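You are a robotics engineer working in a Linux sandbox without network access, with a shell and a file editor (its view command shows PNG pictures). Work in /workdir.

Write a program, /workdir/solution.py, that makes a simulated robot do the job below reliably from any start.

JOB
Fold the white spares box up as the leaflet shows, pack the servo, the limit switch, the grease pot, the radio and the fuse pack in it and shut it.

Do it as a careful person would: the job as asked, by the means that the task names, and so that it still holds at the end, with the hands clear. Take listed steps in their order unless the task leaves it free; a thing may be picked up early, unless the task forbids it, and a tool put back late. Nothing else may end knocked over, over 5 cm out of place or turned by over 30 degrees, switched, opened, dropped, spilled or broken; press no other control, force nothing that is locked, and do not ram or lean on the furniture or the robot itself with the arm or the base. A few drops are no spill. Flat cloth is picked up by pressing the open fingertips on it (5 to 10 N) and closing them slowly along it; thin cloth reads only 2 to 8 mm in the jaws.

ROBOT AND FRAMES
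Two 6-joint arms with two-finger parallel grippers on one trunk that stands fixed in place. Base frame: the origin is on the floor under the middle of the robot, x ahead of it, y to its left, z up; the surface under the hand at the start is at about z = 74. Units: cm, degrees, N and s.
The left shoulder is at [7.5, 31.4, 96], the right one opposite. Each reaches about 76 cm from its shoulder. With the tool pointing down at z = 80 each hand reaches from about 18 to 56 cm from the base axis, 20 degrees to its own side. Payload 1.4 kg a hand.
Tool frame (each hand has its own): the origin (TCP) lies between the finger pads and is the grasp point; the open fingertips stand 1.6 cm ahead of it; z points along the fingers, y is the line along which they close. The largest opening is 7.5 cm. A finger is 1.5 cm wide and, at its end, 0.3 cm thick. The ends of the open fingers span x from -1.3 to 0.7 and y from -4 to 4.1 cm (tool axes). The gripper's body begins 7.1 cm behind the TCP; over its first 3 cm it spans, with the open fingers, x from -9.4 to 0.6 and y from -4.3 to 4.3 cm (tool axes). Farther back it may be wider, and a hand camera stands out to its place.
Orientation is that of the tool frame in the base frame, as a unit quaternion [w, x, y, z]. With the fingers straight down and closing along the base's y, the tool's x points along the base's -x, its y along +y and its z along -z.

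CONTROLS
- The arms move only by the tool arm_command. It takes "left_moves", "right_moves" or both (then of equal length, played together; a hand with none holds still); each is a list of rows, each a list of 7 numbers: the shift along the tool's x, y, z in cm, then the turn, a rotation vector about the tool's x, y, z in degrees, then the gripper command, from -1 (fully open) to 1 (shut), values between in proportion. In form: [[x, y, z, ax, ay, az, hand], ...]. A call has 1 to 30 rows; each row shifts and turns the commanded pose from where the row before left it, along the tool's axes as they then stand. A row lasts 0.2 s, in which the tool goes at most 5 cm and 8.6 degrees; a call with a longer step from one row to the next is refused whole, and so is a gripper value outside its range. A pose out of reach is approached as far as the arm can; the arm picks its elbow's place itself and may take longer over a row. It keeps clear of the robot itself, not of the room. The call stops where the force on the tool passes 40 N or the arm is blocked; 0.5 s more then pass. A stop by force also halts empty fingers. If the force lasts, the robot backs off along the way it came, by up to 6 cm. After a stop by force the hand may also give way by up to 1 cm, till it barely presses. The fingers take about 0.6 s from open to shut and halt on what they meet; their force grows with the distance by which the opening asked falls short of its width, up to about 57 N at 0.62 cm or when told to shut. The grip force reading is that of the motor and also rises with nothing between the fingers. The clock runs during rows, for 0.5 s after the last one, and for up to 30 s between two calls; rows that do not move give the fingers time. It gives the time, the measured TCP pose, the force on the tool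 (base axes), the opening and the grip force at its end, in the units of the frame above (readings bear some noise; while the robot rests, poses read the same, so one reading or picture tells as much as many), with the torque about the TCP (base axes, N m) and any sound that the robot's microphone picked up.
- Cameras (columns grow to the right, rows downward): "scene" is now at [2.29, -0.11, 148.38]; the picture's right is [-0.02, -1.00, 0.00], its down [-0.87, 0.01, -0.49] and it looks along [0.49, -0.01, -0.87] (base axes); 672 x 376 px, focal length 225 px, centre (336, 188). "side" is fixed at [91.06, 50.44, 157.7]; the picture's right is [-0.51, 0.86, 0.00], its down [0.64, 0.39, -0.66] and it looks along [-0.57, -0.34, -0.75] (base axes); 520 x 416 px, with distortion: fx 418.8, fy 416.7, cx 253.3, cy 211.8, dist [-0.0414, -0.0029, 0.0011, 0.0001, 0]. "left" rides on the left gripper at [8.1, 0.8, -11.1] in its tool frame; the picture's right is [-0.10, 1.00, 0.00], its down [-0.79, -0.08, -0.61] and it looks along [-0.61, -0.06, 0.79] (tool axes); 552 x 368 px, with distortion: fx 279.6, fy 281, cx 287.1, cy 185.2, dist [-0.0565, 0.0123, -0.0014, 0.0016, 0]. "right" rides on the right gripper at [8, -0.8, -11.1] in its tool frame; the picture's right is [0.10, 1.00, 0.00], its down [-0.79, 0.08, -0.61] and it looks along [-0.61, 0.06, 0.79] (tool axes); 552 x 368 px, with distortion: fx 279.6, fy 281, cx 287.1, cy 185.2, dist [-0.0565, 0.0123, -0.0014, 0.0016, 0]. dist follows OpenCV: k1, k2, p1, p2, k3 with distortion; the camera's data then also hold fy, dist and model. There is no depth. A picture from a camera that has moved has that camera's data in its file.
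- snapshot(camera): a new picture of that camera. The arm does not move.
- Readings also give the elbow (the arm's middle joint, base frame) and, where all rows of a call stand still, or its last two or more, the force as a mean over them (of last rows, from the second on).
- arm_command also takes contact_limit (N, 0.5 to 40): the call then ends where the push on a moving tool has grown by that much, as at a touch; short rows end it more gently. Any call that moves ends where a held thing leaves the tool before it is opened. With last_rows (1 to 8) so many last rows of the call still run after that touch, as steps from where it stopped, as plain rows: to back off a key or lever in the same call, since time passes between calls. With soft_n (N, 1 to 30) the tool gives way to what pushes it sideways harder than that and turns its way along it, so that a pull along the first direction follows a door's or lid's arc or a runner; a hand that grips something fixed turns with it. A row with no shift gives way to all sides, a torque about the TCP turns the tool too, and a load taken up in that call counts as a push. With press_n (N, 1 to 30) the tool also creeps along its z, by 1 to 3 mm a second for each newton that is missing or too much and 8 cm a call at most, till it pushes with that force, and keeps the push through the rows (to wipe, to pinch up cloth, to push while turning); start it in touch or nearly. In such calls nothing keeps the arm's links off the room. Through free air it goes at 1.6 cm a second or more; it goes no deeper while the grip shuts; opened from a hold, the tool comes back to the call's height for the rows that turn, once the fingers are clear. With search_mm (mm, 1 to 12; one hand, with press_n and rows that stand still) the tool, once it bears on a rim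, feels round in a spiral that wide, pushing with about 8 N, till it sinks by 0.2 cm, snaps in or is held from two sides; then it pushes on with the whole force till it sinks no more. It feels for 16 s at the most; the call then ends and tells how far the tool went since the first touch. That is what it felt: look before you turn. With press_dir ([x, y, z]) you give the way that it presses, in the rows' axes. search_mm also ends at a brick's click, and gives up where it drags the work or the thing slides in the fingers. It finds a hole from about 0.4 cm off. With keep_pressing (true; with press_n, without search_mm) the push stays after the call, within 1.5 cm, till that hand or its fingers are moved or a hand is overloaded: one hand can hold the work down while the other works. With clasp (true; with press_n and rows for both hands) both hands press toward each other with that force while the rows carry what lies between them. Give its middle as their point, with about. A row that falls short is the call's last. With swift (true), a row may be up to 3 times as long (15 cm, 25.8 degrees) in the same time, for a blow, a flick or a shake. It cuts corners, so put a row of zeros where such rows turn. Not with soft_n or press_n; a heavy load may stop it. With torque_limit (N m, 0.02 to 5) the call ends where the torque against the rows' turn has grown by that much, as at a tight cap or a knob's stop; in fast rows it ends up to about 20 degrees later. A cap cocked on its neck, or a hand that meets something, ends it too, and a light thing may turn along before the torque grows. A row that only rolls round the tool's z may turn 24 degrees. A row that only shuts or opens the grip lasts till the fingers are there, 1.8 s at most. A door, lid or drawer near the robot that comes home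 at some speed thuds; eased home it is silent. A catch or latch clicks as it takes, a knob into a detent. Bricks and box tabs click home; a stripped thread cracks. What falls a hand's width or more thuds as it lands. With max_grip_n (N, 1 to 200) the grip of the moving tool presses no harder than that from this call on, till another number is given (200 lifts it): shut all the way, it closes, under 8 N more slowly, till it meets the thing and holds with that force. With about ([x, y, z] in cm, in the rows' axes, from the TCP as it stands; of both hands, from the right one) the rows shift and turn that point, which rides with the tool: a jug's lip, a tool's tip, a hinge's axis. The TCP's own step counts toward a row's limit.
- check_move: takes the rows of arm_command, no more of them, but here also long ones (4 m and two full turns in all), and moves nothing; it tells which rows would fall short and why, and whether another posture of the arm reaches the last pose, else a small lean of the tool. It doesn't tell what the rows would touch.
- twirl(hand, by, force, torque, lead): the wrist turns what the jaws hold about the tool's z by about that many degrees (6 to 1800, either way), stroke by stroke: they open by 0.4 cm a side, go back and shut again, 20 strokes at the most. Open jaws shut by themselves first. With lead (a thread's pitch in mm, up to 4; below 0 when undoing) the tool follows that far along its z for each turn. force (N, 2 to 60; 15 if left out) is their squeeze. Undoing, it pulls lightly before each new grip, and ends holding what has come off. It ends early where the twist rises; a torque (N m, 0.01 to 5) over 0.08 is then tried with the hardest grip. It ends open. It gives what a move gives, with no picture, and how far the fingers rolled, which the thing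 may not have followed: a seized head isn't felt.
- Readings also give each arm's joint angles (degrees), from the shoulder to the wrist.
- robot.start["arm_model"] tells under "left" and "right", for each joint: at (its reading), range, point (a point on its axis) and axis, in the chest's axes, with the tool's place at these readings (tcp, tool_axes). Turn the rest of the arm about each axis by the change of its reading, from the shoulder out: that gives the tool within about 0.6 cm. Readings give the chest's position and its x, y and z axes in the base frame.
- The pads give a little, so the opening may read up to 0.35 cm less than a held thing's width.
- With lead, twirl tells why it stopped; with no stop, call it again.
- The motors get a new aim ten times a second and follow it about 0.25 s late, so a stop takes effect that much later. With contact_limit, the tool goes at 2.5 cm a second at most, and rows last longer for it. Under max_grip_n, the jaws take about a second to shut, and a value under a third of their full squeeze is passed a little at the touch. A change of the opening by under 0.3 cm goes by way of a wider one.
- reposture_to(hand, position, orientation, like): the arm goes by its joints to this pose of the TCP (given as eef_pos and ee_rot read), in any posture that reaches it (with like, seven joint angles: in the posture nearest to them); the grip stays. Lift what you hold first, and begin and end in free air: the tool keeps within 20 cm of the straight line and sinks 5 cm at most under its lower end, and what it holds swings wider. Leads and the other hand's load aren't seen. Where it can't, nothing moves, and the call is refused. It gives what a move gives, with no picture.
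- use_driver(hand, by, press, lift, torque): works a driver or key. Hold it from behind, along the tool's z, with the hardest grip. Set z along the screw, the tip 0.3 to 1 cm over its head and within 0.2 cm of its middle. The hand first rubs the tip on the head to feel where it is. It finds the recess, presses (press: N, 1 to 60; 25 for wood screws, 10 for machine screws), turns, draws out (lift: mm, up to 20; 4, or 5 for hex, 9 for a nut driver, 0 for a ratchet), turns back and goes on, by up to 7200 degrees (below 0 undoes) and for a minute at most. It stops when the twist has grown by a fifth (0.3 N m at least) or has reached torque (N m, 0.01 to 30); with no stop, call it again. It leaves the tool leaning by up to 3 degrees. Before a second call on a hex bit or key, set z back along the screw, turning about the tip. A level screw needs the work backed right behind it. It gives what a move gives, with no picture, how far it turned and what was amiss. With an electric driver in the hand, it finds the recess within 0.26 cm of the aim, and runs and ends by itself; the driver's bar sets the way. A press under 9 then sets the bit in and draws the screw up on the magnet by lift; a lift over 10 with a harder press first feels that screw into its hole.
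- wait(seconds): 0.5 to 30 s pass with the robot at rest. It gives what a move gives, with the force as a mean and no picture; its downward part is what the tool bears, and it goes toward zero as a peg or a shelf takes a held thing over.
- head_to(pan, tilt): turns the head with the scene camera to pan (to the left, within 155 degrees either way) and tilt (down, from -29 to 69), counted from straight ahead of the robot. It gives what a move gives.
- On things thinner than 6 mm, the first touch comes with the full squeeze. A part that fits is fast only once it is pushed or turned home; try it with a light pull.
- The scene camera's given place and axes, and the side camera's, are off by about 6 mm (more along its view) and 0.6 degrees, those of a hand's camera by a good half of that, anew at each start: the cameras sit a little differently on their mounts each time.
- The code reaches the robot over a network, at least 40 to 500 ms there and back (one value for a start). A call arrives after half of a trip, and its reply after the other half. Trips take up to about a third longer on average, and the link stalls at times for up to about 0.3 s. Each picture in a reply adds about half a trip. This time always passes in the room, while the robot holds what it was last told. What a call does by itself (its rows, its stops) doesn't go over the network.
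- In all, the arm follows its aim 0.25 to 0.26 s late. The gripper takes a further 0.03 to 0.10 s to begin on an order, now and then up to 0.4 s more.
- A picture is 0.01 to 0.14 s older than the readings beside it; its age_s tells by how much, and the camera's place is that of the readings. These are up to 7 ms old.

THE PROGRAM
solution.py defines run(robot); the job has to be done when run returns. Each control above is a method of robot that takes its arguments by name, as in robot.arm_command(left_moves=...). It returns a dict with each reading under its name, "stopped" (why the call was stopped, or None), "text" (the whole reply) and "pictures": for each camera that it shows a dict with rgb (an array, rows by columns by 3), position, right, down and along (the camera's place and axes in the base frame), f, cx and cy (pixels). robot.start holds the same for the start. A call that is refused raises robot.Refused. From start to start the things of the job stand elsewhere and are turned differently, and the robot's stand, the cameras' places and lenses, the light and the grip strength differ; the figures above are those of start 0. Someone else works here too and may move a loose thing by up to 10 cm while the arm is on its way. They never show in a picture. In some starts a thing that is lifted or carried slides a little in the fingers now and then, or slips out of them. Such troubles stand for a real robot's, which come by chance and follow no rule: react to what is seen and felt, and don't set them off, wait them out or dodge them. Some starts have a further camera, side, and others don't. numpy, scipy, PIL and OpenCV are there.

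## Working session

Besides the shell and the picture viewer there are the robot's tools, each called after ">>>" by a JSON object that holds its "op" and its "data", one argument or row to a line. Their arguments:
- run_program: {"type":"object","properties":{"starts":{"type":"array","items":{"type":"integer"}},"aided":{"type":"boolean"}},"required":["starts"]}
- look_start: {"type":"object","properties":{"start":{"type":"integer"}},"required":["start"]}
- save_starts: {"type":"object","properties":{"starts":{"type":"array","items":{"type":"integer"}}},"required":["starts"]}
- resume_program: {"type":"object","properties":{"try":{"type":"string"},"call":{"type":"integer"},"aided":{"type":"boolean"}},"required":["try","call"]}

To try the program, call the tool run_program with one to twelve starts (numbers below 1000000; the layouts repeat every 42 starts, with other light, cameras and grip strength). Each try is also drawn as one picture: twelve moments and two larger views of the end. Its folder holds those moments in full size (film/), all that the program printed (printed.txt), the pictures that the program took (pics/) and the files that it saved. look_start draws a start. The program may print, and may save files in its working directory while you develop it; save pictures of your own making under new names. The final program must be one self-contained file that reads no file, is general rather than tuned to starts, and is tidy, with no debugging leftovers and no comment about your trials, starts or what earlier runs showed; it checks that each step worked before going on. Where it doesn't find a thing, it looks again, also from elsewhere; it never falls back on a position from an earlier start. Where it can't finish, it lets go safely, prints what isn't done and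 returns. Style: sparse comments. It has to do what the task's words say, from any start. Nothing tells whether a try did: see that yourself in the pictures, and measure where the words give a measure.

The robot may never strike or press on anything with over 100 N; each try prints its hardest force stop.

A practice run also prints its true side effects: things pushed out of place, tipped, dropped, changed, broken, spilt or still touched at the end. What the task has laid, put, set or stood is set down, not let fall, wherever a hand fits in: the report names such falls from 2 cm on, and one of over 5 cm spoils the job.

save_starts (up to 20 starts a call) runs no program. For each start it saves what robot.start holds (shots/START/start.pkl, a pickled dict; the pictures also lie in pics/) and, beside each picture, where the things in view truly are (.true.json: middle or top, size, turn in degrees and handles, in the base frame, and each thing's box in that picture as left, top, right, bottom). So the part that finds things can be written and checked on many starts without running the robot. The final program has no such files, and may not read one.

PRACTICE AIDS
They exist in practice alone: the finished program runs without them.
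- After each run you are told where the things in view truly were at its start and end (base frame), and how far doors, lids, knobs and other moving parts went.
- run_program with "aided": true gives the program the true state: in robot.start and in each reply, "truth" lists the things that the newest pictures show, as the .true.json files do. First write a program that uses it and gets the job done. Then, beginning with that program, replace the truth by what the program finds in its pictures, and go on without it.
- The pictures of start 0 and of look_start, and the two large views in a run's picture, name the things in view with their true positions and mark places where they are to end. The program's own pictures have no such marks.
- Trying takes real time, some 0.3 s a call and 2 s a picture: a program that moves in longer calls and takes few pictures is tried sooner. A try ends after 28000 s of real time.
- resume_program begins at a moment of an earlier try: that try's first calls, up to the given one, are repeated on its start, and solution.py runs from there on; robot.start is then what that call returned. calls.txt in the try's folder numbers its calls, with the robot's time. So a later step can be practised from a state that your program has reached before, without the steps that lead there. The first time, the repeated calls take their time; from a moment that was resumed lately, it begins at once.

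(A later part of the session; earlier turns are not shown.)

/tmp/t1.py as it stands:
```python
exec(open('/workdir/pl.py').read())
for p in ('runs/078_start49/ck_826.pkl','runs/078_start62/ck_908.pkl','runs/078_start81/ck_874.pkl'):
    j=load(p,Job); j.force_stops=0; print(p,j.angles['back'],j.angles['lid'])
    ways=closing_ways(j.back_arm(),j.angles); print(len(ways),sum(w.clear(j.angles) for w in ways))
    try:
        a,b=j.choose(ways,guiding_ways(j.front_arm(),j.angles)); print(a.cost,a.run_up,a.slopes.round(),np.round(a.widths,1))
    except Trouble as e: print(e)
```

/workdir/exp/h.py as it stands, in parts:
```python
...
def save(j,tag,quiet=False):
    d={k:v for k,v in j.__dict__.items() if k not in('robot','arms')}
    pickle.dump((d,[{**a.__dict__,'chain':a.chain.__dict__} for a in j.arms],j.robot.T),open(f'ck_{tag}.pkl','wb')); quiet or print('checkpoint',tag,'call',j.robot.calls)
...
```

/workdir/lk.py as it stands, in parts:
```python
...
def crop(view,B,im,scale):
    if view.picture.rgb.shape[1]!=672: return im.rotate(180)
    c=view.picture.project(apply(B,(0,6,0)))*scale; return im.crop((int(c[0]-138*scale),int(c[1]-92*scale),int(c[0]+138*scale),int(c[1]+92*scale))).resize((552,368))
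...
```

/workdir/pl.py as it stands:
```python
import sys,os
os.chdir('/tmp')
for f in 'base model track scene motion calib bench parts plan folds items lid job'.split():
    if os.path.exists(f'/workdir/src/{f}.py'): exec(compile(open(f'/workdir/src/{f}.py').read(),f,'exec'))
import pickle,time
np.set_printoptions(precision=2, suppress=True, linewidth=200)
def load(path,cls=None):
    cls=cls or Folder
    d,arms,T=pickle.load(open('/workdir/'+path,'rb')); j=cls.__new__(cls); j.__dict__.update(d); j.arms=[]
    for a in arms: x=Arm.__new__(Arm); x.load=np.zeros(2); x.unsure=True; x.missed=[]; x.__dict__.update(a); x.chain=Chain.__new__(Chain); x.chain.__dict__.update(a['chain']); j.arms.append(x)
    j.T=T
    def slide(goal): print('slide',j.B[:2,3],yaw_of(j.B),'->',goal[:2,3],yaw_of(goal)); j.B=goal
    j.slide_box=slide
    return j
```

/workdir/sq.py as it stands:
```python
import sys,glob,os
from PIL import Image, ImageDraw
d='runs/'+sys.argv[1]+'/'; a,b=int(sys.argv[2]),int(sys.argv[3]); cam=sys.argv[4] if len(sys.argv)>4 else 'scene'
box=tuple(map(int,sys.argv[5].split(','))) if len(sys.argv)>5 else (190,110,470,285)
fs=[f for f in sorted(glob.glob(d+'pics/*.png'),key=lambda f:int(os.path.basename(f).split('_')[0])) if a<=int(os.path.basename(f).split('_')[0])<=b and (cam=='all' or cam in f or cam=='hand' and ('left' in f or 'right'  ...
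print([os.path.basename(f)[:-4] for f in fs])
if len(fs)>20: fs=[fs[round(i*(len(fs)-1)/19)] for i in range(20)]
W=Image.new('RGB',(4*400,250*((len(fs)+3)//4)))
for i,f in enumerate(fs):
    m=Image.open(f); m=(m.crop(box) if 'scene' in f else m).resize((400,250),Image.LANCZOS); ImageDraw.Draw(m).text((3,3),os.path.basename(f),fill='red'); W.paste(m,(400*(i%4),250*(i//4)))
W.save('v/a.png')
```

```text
truly, parts that move: white spares box lid flap turns from 90 (shut) to 0 (open) degrees: 0 at the start, 0 to 124.8 on the way, 85.8 at the end; white spares box left front ear turns from 90 (shut) to 0 (open) degrees: -0 at the start, -0 to 141.5 on the way, 89.6 at the end; white spares box right lid wing turns from 90 (shut) to 0 (open) degrees: 0 at the start, 0 to 162.2 on the way, 95.1 at the end; white spares box lid turns from 90 (shut) to 0 (open) degrees: 0 at the start, -2.5 to 94.1 on the way, 94.1 at the end; white spares box right back ear turns from 90 (shut) to 0 (open) degrees: 0 at the start, -0.4 to 155.7 on the way, 90.3 at the end; white spares box back wall turns from 90 (shut) to 0 (open) degrees: -0 at the start, -1 to 90.5 on the way, 88.1 at the end; white spares box left lid wing turns from 90 (shut) to 0 (open) degrees: 0 at the start, -0.2 to 150.7 on the way, 87.4 at the end; white spares box left back ear turns from 90 (shut) to 0 (open) degrees: 0 at the start, 0 to 157 on the way, 90.3 at the end
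The box is folded, packed and shut.

start 1053: the program ran to its end; ended at 1666 s after 915 calls; force stops 2, the hardest at 40 N; side effects: none; picture: runs/083_start1053/film.png
truly, at the start (base frame, cm): white spares box middle [43.2, -3.5, 74.1], turned -15.0 degrees; servo middle [33.7, -27.6, 75.0], turned -120.0 degrees; white spares box inside top [43.2, -3.4, 74.3], turned -15.0 degrees; limit switch middle [65.0, -33.3, 74.9], turned 40.0 degrees; grease pot middle [57.4, -28.3, 75.2], turned 112.0 degrees; radio middle [43.0, 43.2, 75.0], turned 109.0 degrees; fuse pack middle [52.2, 36.6, 75.1], turned -133.0 degrees; battery cell middle [38.5, -52.5, 75.7], turned -90.0 degrees; battery cell middle [38.5, -58.0, 75.7], turned -90.0 degrees; line sensor middle [39.0, -46.5, 75.8], turned -90.0 degrees; gear motor middle [38.0, -64.5, 75.9], turned -90.0 degrees; parts board middle [43.5, -56.5, 75.0], turned -90.0 degrees; white spares box left back ear middle [35.4, 10.5, 74.1], turned to 0.0 degrees (shut 90.0, open 0.0); long spacer middle [50.0, -54.8, 76.3], turned -90.0 degrees; long spacer middle [50.0, -50.6, 76.3], turned -90.0 degrees; long spacer middle [50.0, -59.0, 76.3], turned -90.0 degrees
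truly, at the end (base frame, cm): white spares box middle [36.3, -7.7, 74.1], turned 0.0 degrees; servo middle [32.4, -12.5, 75.3], turned -180.0 degrees; white spares box inside top [36.3, -7.5, 74.3], turned 0.0 degrees; limit switch middle [40.7, -11.9, 75.2], turned 179.0 degrees; grease pot middle [36.0, -7.0, 75.5], turned 142.0 degrees; radio middle [37.9, -2.5, 75.3], turned 180.0 degrees; fuse pack middle [31.6, -3.2, 75.4], turned 91.0 degrees; line sensor middle [39.0, -46.5, 75.8], turned -90.0 degrees; battery cell middle [38.5, -52.5, 75.7], turned -90.0 degrees; battery cell middle [38.5, -58.0, 75.7], turned -90.0 degrees; gear motor middle [38.0, -64.5, 75.9], turned -90.0 degrees; parts board middle [43.5, -56.5, 75.0], turned -90.0 degrees; long spacer middle [50.0, -46.4, 76.3], turned -90.0 degrees; long spacer middle [50.0, -50.6, 76.3], turned -90.0 degrees; long spacer middle [50.0, -54.8, 76.3], turned -90.0 degrees; long spacer middle [50.0, -59.0, 76.3], turned -90.0 degrees
truly, parts that move: white spares box left back ear turns from 90 (shut) to 0 (open) degrees: 0 at the start, 0 to 156.9 on the way, 89.7 at the end; white spares box lid turns from 90 (shut) to 0 (open) degrees: 0 at the start, -1.5 to 93.7 on the way, 93.7 at the end; white spares box left lid wing turns from 90 (shut) to 0 (open) degrees: 0 at the start, -0.4 to 161.4 on the way, 95.4 at the end; white spares box back wall turns from 90 (shut) to 0 (open) degrees: -0 at the start, -5.8 to 90.5 on the way, 87.6 at the end; white spares box right lid wing turns from 90 (shut) to 0 (open) degrees: 0 at the start, 0 to 160.7 on the way, 95.4 at the end; white spares box lid flap turns from 90 (shut) to 0 (open) degrees: 0 at the start, 0 to 120.3 on the way, 86 at the end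; white spares box right back ear turns from 90 (shut) to 0 (open) degrees: 0 at the start, -0.7 to 155.2 on the way, 89.7 at the end; white spares box left side turns from 90 (shut) to 0 (open) degrees: 0 at the start, 0 to 131.1 on the way, 89.2 at the end
The box is folded, packed and shut.

start 1070: the program ran to its end; ended at 1681 s after 845 calls; force stops 0; side effects: none; picture: runs/083_start1070/film.png
truly, at the start (base frame, cm): white spares box middle [41.8, -7.2, 74.1], turned 32.0 degrees; servo middle [33.6, -29.7, 75.0], turned -17.0 degrees; white spares box inside top [41.7, -7.0, 74.3], turned 32.0 degrees; limit switch middle [41.3, -33.2, 74.9], turned 16.0 degrees; grease pot middle [58.7, -32.5, 75.2], turned -110.0 degrees; radio middle [44.9, 24.6, 75.0], turned 119.0 degrees; fuse pack middle [35.8, 35.5, 75.1], turned -77.0 degrees; white spares box left front ear middle [38.7, -23.1, 74.1], turned to -0.0 degrees (shut 90.0, open 0.0); white spares box left side middle [32.4, -13.2, 74.1], turned to 0.0 degrees (shut 90.0, open 0.0); white spares box front wall middle [48.0, -17.0, 74.1], turned to -0.0 degrees (shut 90.0, open 0.0); white spares box wall top middle [49.5, -19.4, 74.1], turned to -0.0 degrees (shut 90.0, open 0.0); white spares box inner wall middle [51.0, -21.7, 74.1], turned to -0.0 degrees (shut 90.0, open 0.0); white spares box left back ear middle [26.2, -3.4, 74.1], turned to 0.0 degrees (shut 90.0, open 0.0); white spares box back wall middle [35.5, 2.6, 74.1], turned to -0.0 degrees (shut 90.0, open 0.0); white spares box right front ear middle [57.4, -11.1, 74.1], turned to -0.0 degrees (shut 90.0, open 0.0); white spares box right side middle [51.2, -1.2, 74.1], turned to 0.0 degrees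 (shut 90.0, open 0.0)
truly, at the end (base frame, cm): white spares box middle [39.4, -14.3, 74.1], turned 5.0 degrees; servo middle [35.9, -18.8, 75.3], turned 3.0 degrees; white spares box inside top [39.4, -14.2, 74.3], turned 5.0 degrees; limit switch middle [44.3, -18.8, 75.2], turned -175.0 degrees; grease pot middle [39.7, -14.3, 75.5], turned -149.0 degrees; radio middle [34.2, -11.5, 75.3], turned 96.0 degrees; fuse pack middle [43.9, -9.7, 75.4], turned 95.0 degrees; line sensor middle [39.0, -51.5, 75.8], turned -90.0 degrees; battery cell middle [38.5, -57.5, 75.7], turned -90.0 degrees; battery cell middle [38.5, -63.0, 75.7], turned -90.0 degrees; white spares box left front ear middle [34.5, -23.7, 76.6], turned to 89.6 degrees (shut 90.0, open 0.0); long spacer middle [50.0, -51.4, 76.3], turned -90.0 degrees; parts board middle [43.5, -61.5, 75.0], turned -90.0 degrees; white spares box wall top middle [40.2, -23.2, 79.1], turned to 87.1 degrees (shut 90.0, open 0.0); long spacer middle [50.0, -55.6, 76.3], turned -90.0 degrees; gear motor middle [38.0, -69.5, 75.9], turned -90.0 degrees
truly, parts that move: white spares box left front ear turns from 90 (shut) to 0 (open) degrees: -0 at the start, -0.1 to 141.7 on the way, 89.6 at the end; white spares box left side turns from 90 (shut) to 0 (open) degrees: 0 at the start, 0 to 130.8 on the way, 89.2 at the end; white spares box front wall turns from 90 (shut) to 0 (open) degrees: -0 at the start, -0.2 to 93.6 on the way, 89.4 at the end; white spares box wall top turns from 90 (shut) to 0 (open) degrees: -0 at the start, -0.6 to 90.3 on the way, 87.1 at the end; white spares box inner wall turns from 90 (shut) to 0 (open) degrees: -0 at the start, -0 to 136.9 on the way, 92 at the end; white spares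 box left back ear turns from 90 (shut) to 0 (open) degrees: 0 at the start, 0 to 157.3 on the way, 89.5 at the end; white spares box back wall turns from 90 (shut) to 0 (open) degrees: -0 at the start, -3.9 to 90.5 on the way, 87.5 at the end; white spares box right front ear turns from 90 (shut) to 0 (open) degrees: -0 at the start, -0.1 to 141.1 on the way, 89.6 at the end
The box is folded, packed and shut.
```

```bash
cd /workdir && cp solution.py old/solution_083.py && cp -r src old/src_083 && cat > ends.py <<'E'
import sys,glob,os
from PIL import Image, ImageDraw
ds=sorted(glob.glob(f'runs/{sys.argv[1]}_*'))
W=Image.new('RGB',(4*440,360*((len(ds)+3)//4)))
for i,d in enumerate(ds):
    f=sorted(glob.glob(d+'/pics/*_scene.png'),key=lambda f:int(os.path.basename(f).split('_')[0]))[-1]
    m=Image.open(f).crop((275,150,430,277)).resize((440,360),Image.LANCZOS); ImageDraw.Draw(m).text((3,3),d[5:],fill='red'); W.paste(m,(440*(i%4),360*(i//4)))
W.save('v/a.png')
E
python3 ends.py 083; for d in runs/083_*; do echo $d $(ls $d/pics | grep -c side); done
```

```text
runs/083_start1053 2
runs/083_start1059 2
runs/083_start1060 2
runs/083_start1061 2
runs/083_start1070 2
runs/083_start1080 2
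runs/083_start1082 2
runs/083_start1084 2
runs/083_start1087 2
runs/083_start1088 2
runs/083_start1089 2
runs/083_start1090 2
```

View /workdir/v/a.png

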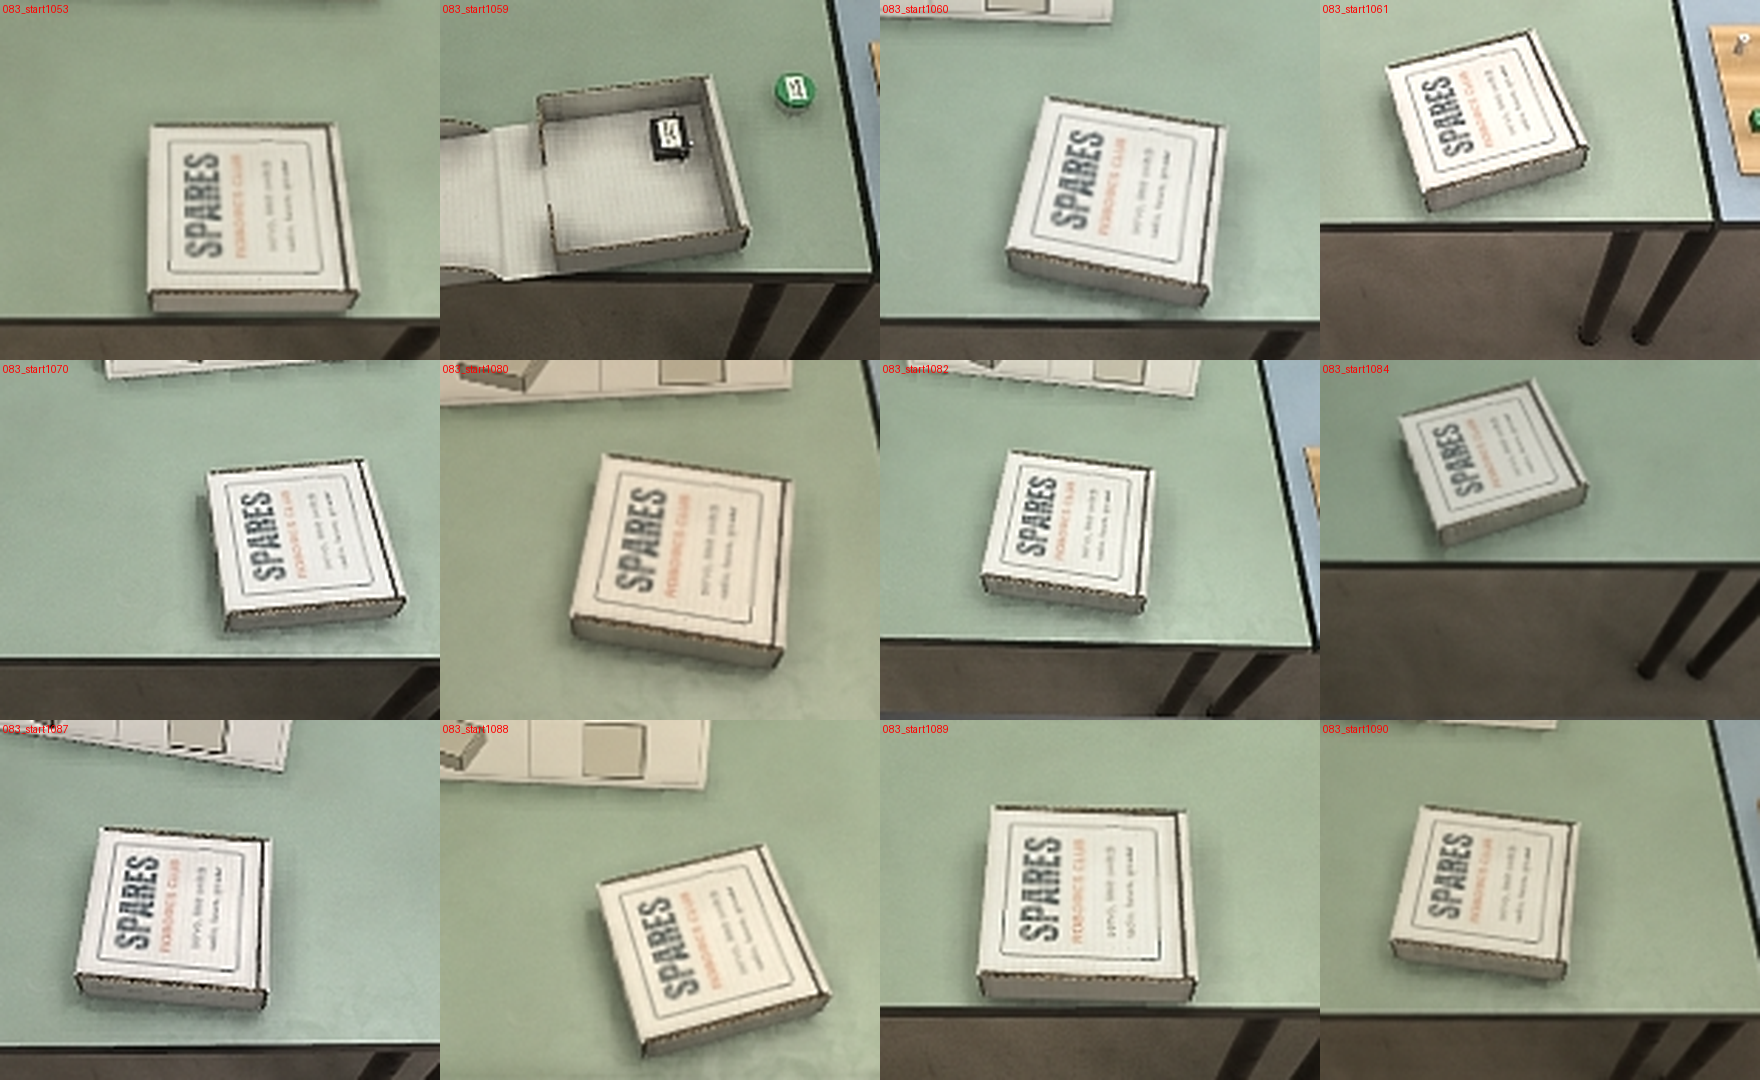

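```bash
cd /workdir && for d in runs/080_*; do n=$(grep -oE "^\[[0-9]+\] seat" $d/log.txt | head -1 | tr -dc 0-9); [ -n "$n" ] && echo "$d" && awk -v n=$n '$1>n && $1<=n+16 && /seat_top|press|hold_down/' $d/trace.txt | awk '{printf "%s:%s %s %s | ", $3,$5,$6,$9} END{print ""}' | cut -c1-420; done; python3 sq.py 083_start1059 930 1200 all 300,90,480,203; tail -75 runs/083_start1059/calls.txt | awk '{printf "%s:%s ",$1,substr($4,1,4)}'
```

```text
runs/080_start102
90,80,99:p-0.2,-8.9,5.84 e-0.2,-0.0,0.2 F-0,-0,3 | 90,80,99:p0.1,-8.8,5.13 e0.1,0.1,0.1 F-2,-1,3 | 90,80,99:p-0.1,-8.8,4.87 e-0.1,0.0,0.1 F2,2,22 | 90,80,99:p0.0,-8.8,4.93 e0.0,0.0,-0.1 F-2,-1,18 | 90,83,97:p-0.2,-9.0,4.66 e-0.2,-0.1,-0.2 F4,1,29 | 90,89,92:p-0.3,-9.0,4.59 e-0.3,-0.1,-0.3 F2,1,27 | 90,89,91:p0.0,-8.9,4.82 e0.0,-0.0,-0.2 F3,3,18 | 90,89,91:p0.0,-8.9,4.82 e0.0,-0.0,-0.2 F3,2,19 | 
runs/080_start107
89,87,92:p-0.3,-8.9,6.00 e-0.3,-0.1,0.4 F0,-1,3 | 89,87,92:p0.0,-8.8,5.03 e0.0,0.1,-0.0 F1,-0,3 | 89,87,92:p0.1,-8.9,4.63 e0.1,-0.0,-0.2 F3,3,22 | 89,87,92:p0.1,-8.9,4.70 e0.1,-0.1,-0.4 F2,3,17 | 90,89,91:p-0.1,-9.1,4.40 e-0.1,-0.2,-0.4 F-1,-0,27 | 90,90,91:p-26.0,43.9,23.04 e0.2,0.1,0.0 F-1,-0,-1 | 90,90,91:p0.0,-8.8,4.63 e0.0,0.0,-0.4 F-2,-1,18 | 90,90,91:p-26.0,43.9,23.02 e0.2,0.0,0.0 F0,0,-0 | 
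runs/080_start112
89,86,93:p-0.2,-8.8,5.83 e-0.2,0.0,0.2 F-1,-1,2 | 89,86,93:p0.0,-8.9,5.02 e0.0,-0.0,-0.0 F-0,-0,3 | 90,87,93:p-0.0,-8.8,4.73 e-0.0,0.0,-0.1 F0,0,21 | 90,87,93:p-0.0,-8.8,4.78 e-0.0,0.0,-0.2 F1,0,17 | 90,89,92:p-0.2,-9.1,4.44 e-0.2,-0.3,-0.4 F2,1,28 | 90,90,91:p-0.2,-9.1,4.44 e-0.2,-0.3,-0.4 F2,3,28 | 90,90,91:p0.0,-8.9,4.71 e0.0,-0.0,-0.3 F3,3,20 | 90,90,91:p-22.8,45.0,22.68 e0.2,0.1,-0.3 F2,1,0 | 
runs/080_start117
89,87,92:p0.2,-8.8,5.82 e0.2,0.0,0.2 F1,1,3 | 89,87,92:p-0.1,-8.8,5.06 e-0.1,0.1,0.0 F0,0,3 | 90,87,92:p0.0,-8.9,4.85 e0.0,-0.0,0.1 F-4,1,21 | 90,87,92:p-0.0,-8.8,4.90 e-0.0,0.0,-0.1 F-2,0,18 | 90,89,92:p0.2,-8.9,4.68 e0.2,-0.0,-0.2 F-4,1,28 | 90,89,92:p0.2,-8.9,4.67 e0.2,-0.0,-0.2 F-4,1,29 | 90,89,92:p-0.0,-8.8,4.87 e-0.0,0.0,-0.2 F-3,0,21 | 90,89,92:p-0.0,-8.8,4.87 e-0.0,0.0,-0.2 F-2,1,20 | 
runs/080_start120
89,89,90:p-0.1,-8.8,5.84 e-0.1,0.1,0.2 F0,-1,2 | 89,89,90:p0.1,-8.8,5.06 e0.1,0.1,0.0 F-0,-1,2 | 90,90,90:p-0.0,-8.9,4.76 e-0.0,-0.1,-0.0 F2,0,22 | 90,90,90:p0.0,-8.8,4.84 e0.0,0.0,-0.2 F0,-0,18 | 90,91,90:p-0.1,-9.1,4.61 e-0.1,-0.2,-0.2 F3,3,29 | 90,91,90:p-0.2,-9.1,4.61 e-0.2,-0.2,-0.2 F3,3,28 | 90,91,90:p0.0,-8.8,4.82 e0.0,0.0,-0.2 F-1,-1,17 | 90,91,90:p0.0,-8.8,4.82 e0.0,0.0,-0.2 F0,0,17 | 
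runs/080_start86
90,81,98:p-0.3,-8.9,5.78 e-0.3,-0.0,0.2 F-1,-0,3 | 90,81,98:p0.0,-8.7,5.07 e0.0,0.1,0.0 F-1,0,2 | 90,82,98:p0.0,-8.9,4.76 e0.0,-0.0,-0.0 F-1,-2,20 | 90,82,98:p0.0,-8.9,4.79 e0.0,-0.0,-0.2 F-2,-2,18 | 90,89,92:p-0.2,-9.0,4.52 e-0.2,-0.2,-0.2 F1,1,26 | 90,89,91:p-0.2,-9.0,4.51 e-0.2,-0.2,-0.2 F1,1,26 | 90,90,91:p-0.0,-8.8,4.71 e-0.0,0.0,-0.2 F2,0,18 | 90,90,91:p0.0,-8.8,4.71 e0.0,0.0,-0.2 F3,2,18 | 
runs/080_start89
90,82,96:p-0.2,-8.9,5.83 e-0.2,-0.1,0.2 F-1,-1,2 | 90,82,96:p0.1,-8.8,5.09 e0.1,0.1,0.0 F-2,-1,1 | 90,82,96:p0.1,-8.9,4.73 e0.1,-0.0,-0.0 F-0,-0,20 | 90,82,96:p0.1,-8.9,4.75 e0.1,-0.0,-0.2 F1,1,18 | 90,84,96:p-0.2,-9.0,4.51 e-0.2,-0.2,-0.2 F0,1,28 | 90,84,96:p-0.2,-9.0,4.51 e-0.2,-0.2,-0.2 F1,-0,28 | 90,84,96:p-0.0,-8.8,4.72 e-0.0,0.0,-0.2 F4,2,18 | 90,84,96:p-0.0,-8.8,4.72 e-0.0,0.0,-0.2 F3,1,18 | 
runs/080_start92
89,86,93:p-0.1,-8.8,5.84 e-0.1,0.0,0.2 F-1,-1,3 | 89,86,93:p-0.1,-8.8,5.10 e-0.1,0.1,0.0 F-0,-1,2 | 89,86,93:p-0.0,-9.0,4.72 e-0.0,-0.1,-0.0 F0,-0,20 | 89,86,93:p0.0,-9.0,4.76 e0.0,-0.1,-0.2 F2,2,18 | 90,88,93:p-0.2,-9.1,4.50 e-0.2,-0.3,-0.2 F1,-0,28 | 90,88,92:p-0.2,-9.1,4.51 e-0.2,-0.3,-0.2 F1,2,28 | 90,88,92:p-0.0,-8.9,4.73 e-0.0,-0.1,-0.2 F1,2,20 | 90,88,92:p-0.0,-8.9,4.73 e-0.0,-0.1,-0.2 F2,1,19 | 
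runs/080_start93
89,88,91:p-0.2,-8.9,5.83 e-0.2,-0.0,0.2 F-0,-1,3 | 89,88,91:p0.0,-8.7,5.10 e0.0,0.1,0.0 F-1,-0,3 | 90,88,91:p0.0,-8.8,4.77 e0.0,0.1,-0.0 F-0,-1,20 | 90,88,91:p0.0,-8.7,4.81 e0.0,0.1,-0.2 F-1,-1,16 | 90,90,91:p-0.2,-9.0,4.49 e-0.2,-0.1,-0.3 F2,2,28 | 90,90,90:p-25.6,42.3,22.80 e0.2,0.0,-0.2 F2,1,1 | 90,90,90:p0.0,-8.8,4.79 e0.0,0.1,-0.2 F1,2,20 | 90,90,90:p0.0,-8.8,4.79 e0.0,0.1,-0.2 F1,1,19 | 
runs/080_start95
90,81,98:p0.1,-9.1,5.90 e0.1,-0.3,0.3 F-0,-1,2 | 90,81,98:p0.0,-8.9,5.26 e0.0,-0.0,0.2 F-4,-11,6 | 91,81,98:p-0.0,-8.9,4.84 e-0.0,-0.1,-0.0 F-2,-6,24 | 90,81,98:p-0.0,-9.0,4.89 e-0.0,-0.1,-0.3 F1,-1,22 | 90,81,98:p0.0,-8.9,4.96 e0.0,-0.1,-0.5 F-2,-5,18 | 90,81,98:p-0.1,-9.4,4.10 e-0.1,-0.5,-1.1 F0,-2,28 | 90,81,98:p-0.1,-9.4,4.09 e-0.1,-0.5,-1.1 F-1,-2,28 | 90,81,98:p-0.1,-8.9,4.93 e-0.1,-0.1,-0.5 F1,-0,21 | 90,81,98
runs/080_start97
89,88,91:p-0.3,-8.9,5.85 e-0.3,-0.1,0.3 F-1,-1,3 | 89,88,91:p0.1,-8.7,5.12 e0.1,0.1,0.1 F-1,-0,4 | 89,88,91:p0.1,-8.8,4.76 e0.1,0.0,-0.0 F4,1,18 | 90,90,91:p-0.1,-9.0,4.47 e-0.1,-0.1,-0.1 F2,0,28 | 90,90,91:p-0.1,-9.0,4.47 e-0.1,-0.1,-0.1 F1,0,28 | 90,90,91:p0.1,-8.8,4.69 e0.1,0.1,-0.1 F0,0,20 | 90,90,91:p0.1,-8.8,4.69 e0.1,0.1,-0.1 F-1,-1,19 | 
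['930_left', '931_scene', '949_left', '950_scene', '966_left', '967_scene', '984_left', '985_scene', '1002_left', '1003_scene', '1007_right', '1013_right', '1014_scene', '1027_right', '1028_scene', '1029_right', '1031_right', '1041_right', '1043_scene', '1052_left', '1053_scene', '1058_scene', '1059_scene', '1060_scene', '1061_scene', '1062_scene', '1063_scene', '1064_scene', '1065_scene', '1066_scene', '1067_scene', '1068_scene', '1069_scene', '1070_scene', '1071_scene', '1072_scene']
955:arm_ 956:wait 957:arm_ 958:arm_ 959:snap 960:snap 961:arm_ 962:repo 963:arm_ 964:snap 965:arm_ 966:arm_ 967:arm_ 968:arm_ 969:arm_ 970:snap 971:snap 972:arm_ 973:arm_ 974:arm_ 975:arm_ 976:arm_ 977:arm_ 978:arm_ 979:arm_ 980:arm_ 981:arm_ 982:arm_ 983:arm_ 984:snap 985:snap 986:snap 987:arm_ 988:snap 989:arm_ 990:arm_ 991:arm_ 992:arm_ 993:arm_ 994:arm_ 995:arm_ 996:arm_ 997:arm_ 998:snap 999:arm_ 1000:snap 1001:arm_ 1002:arm_ 1003:arm_ 1004:arm_ 1005:arm_ 1006:arm_ 1007:arm_ 1008:arm_ 1009:snap 1010:snap 1011:arm_ 1012:arm_ 1013:repo 1014:arm_ 1015:snap 1016:snap 1017:snap 1018:snap 1019:snap 1020:snap 1021:snap 1022:snap 1023:snap 1024:snap 1025:snap 1026:snap 1027:snap 1028:snap 1029:snap 
```

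View /workdir/v/a.png

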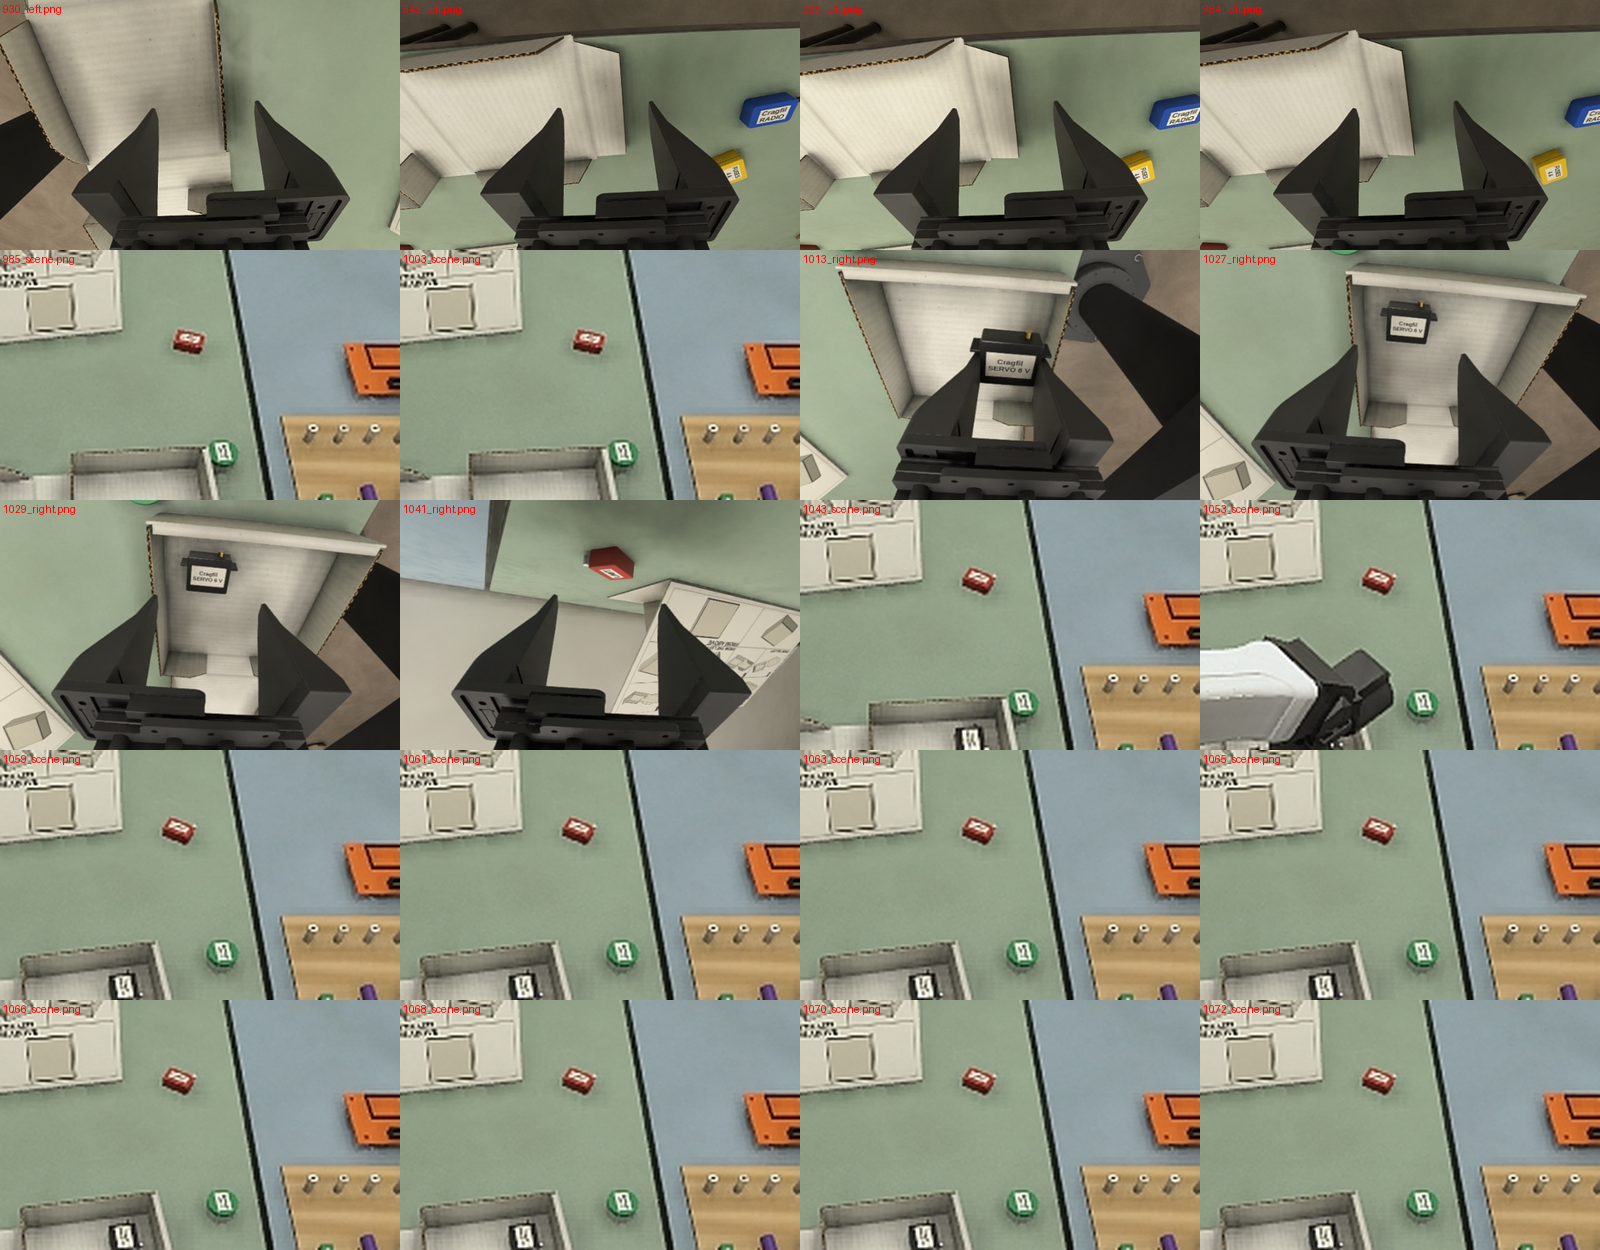

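```bash
cd /workdir && cmp solution.py old/solution_083.py && echo same && wc -l solution.py src/* && ls && cat bf && cat b2 && cat exp/t1.py
```

```text
same
  2382 solution.py
   189 src/base.py
   107 src/bench.py
    81 src/calib.py
   440 src/folds.py
   321 src/items.py
   172 src/job.py
   194 src/lid.py
   115 src/model.py
   298 src/motion.py
    88 src/parts.py
   136 src/plan.py
    53 src/scene.py
   190 src/track.py
  4766 total
__pycache__
b
b2
bf
earhist.py
ed.py
ends.py
ev.py
exp
fit0.py
fm.py
it0.py
it1.py
it2.py
it3.py
it4.py
it5.py
it6.py
it7.py
lg
lib0.py
lk.py
log.txt
mont.py
off.py
old
pics
pl.py
plansim.py
ps.py
ps2.py
ps3.py
ps4.py
ps5.py
runs
sd.py
shots
show
sm
solution.py
sq.py
src
start0
t1.py
t2.py
t3.py
tk.py
tr
trace.txt
v
#!/bin/bash
cd /workdir; cat src/{base,model,track,scene,motion,calib,bench,parts,plan,folds,items,lid,job}.py | grep -v "self.seen(" > solution.py; python3 -m py_compile solution.py && wc solution.py
#!/bin/bash
cd /workdir; ./b src/{base,model,track,scene,motion,calib,bench,parts,plan,folds}.py src/items.py src/lid.py $(ls src/job.py 2>/dev/null) exp/h.py "$@"

def run(robot):
    j=Job(Spy(robot)); j.take_in(); report(j,'survey')
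    for arm,x,y in ((j.arms[0],26,29),(j.arms[1],25,-24),(j.arms[0],25,12)):
        for side in (1,-1,1):
            g=hand_pose(planar(x,y,0,TABLE),(0,0,4),side)
            if arm.room(g[None])[0]<3: print('skip',x,y,side); continue
            n=j.robot.calls
            try: j.hover(arm,g,6.0); print('hover',arm.hand,x,y,side,j.robot.calls-n)
            except Trouble as e: print('TROUBLE',e)
    j.arms[0].missed.append(g); print('missed room',j.arms[0].room(np.array([g,shift(5,0,0)@g])))
    j.regain(); print('regained',{n:P[:2,3] for n,P in j.loose.items()})
    for k,p in enumerate(j.overviews()):
        s=''
        for n,P in j.loose.items():
            m,Q=sight_part(p,n,j.B[:3,3],60,0.3); s+=f' {n[:5]} {m:.2f}/{apart(P,Q)[0]:.0f}'
        print(k,s)
```

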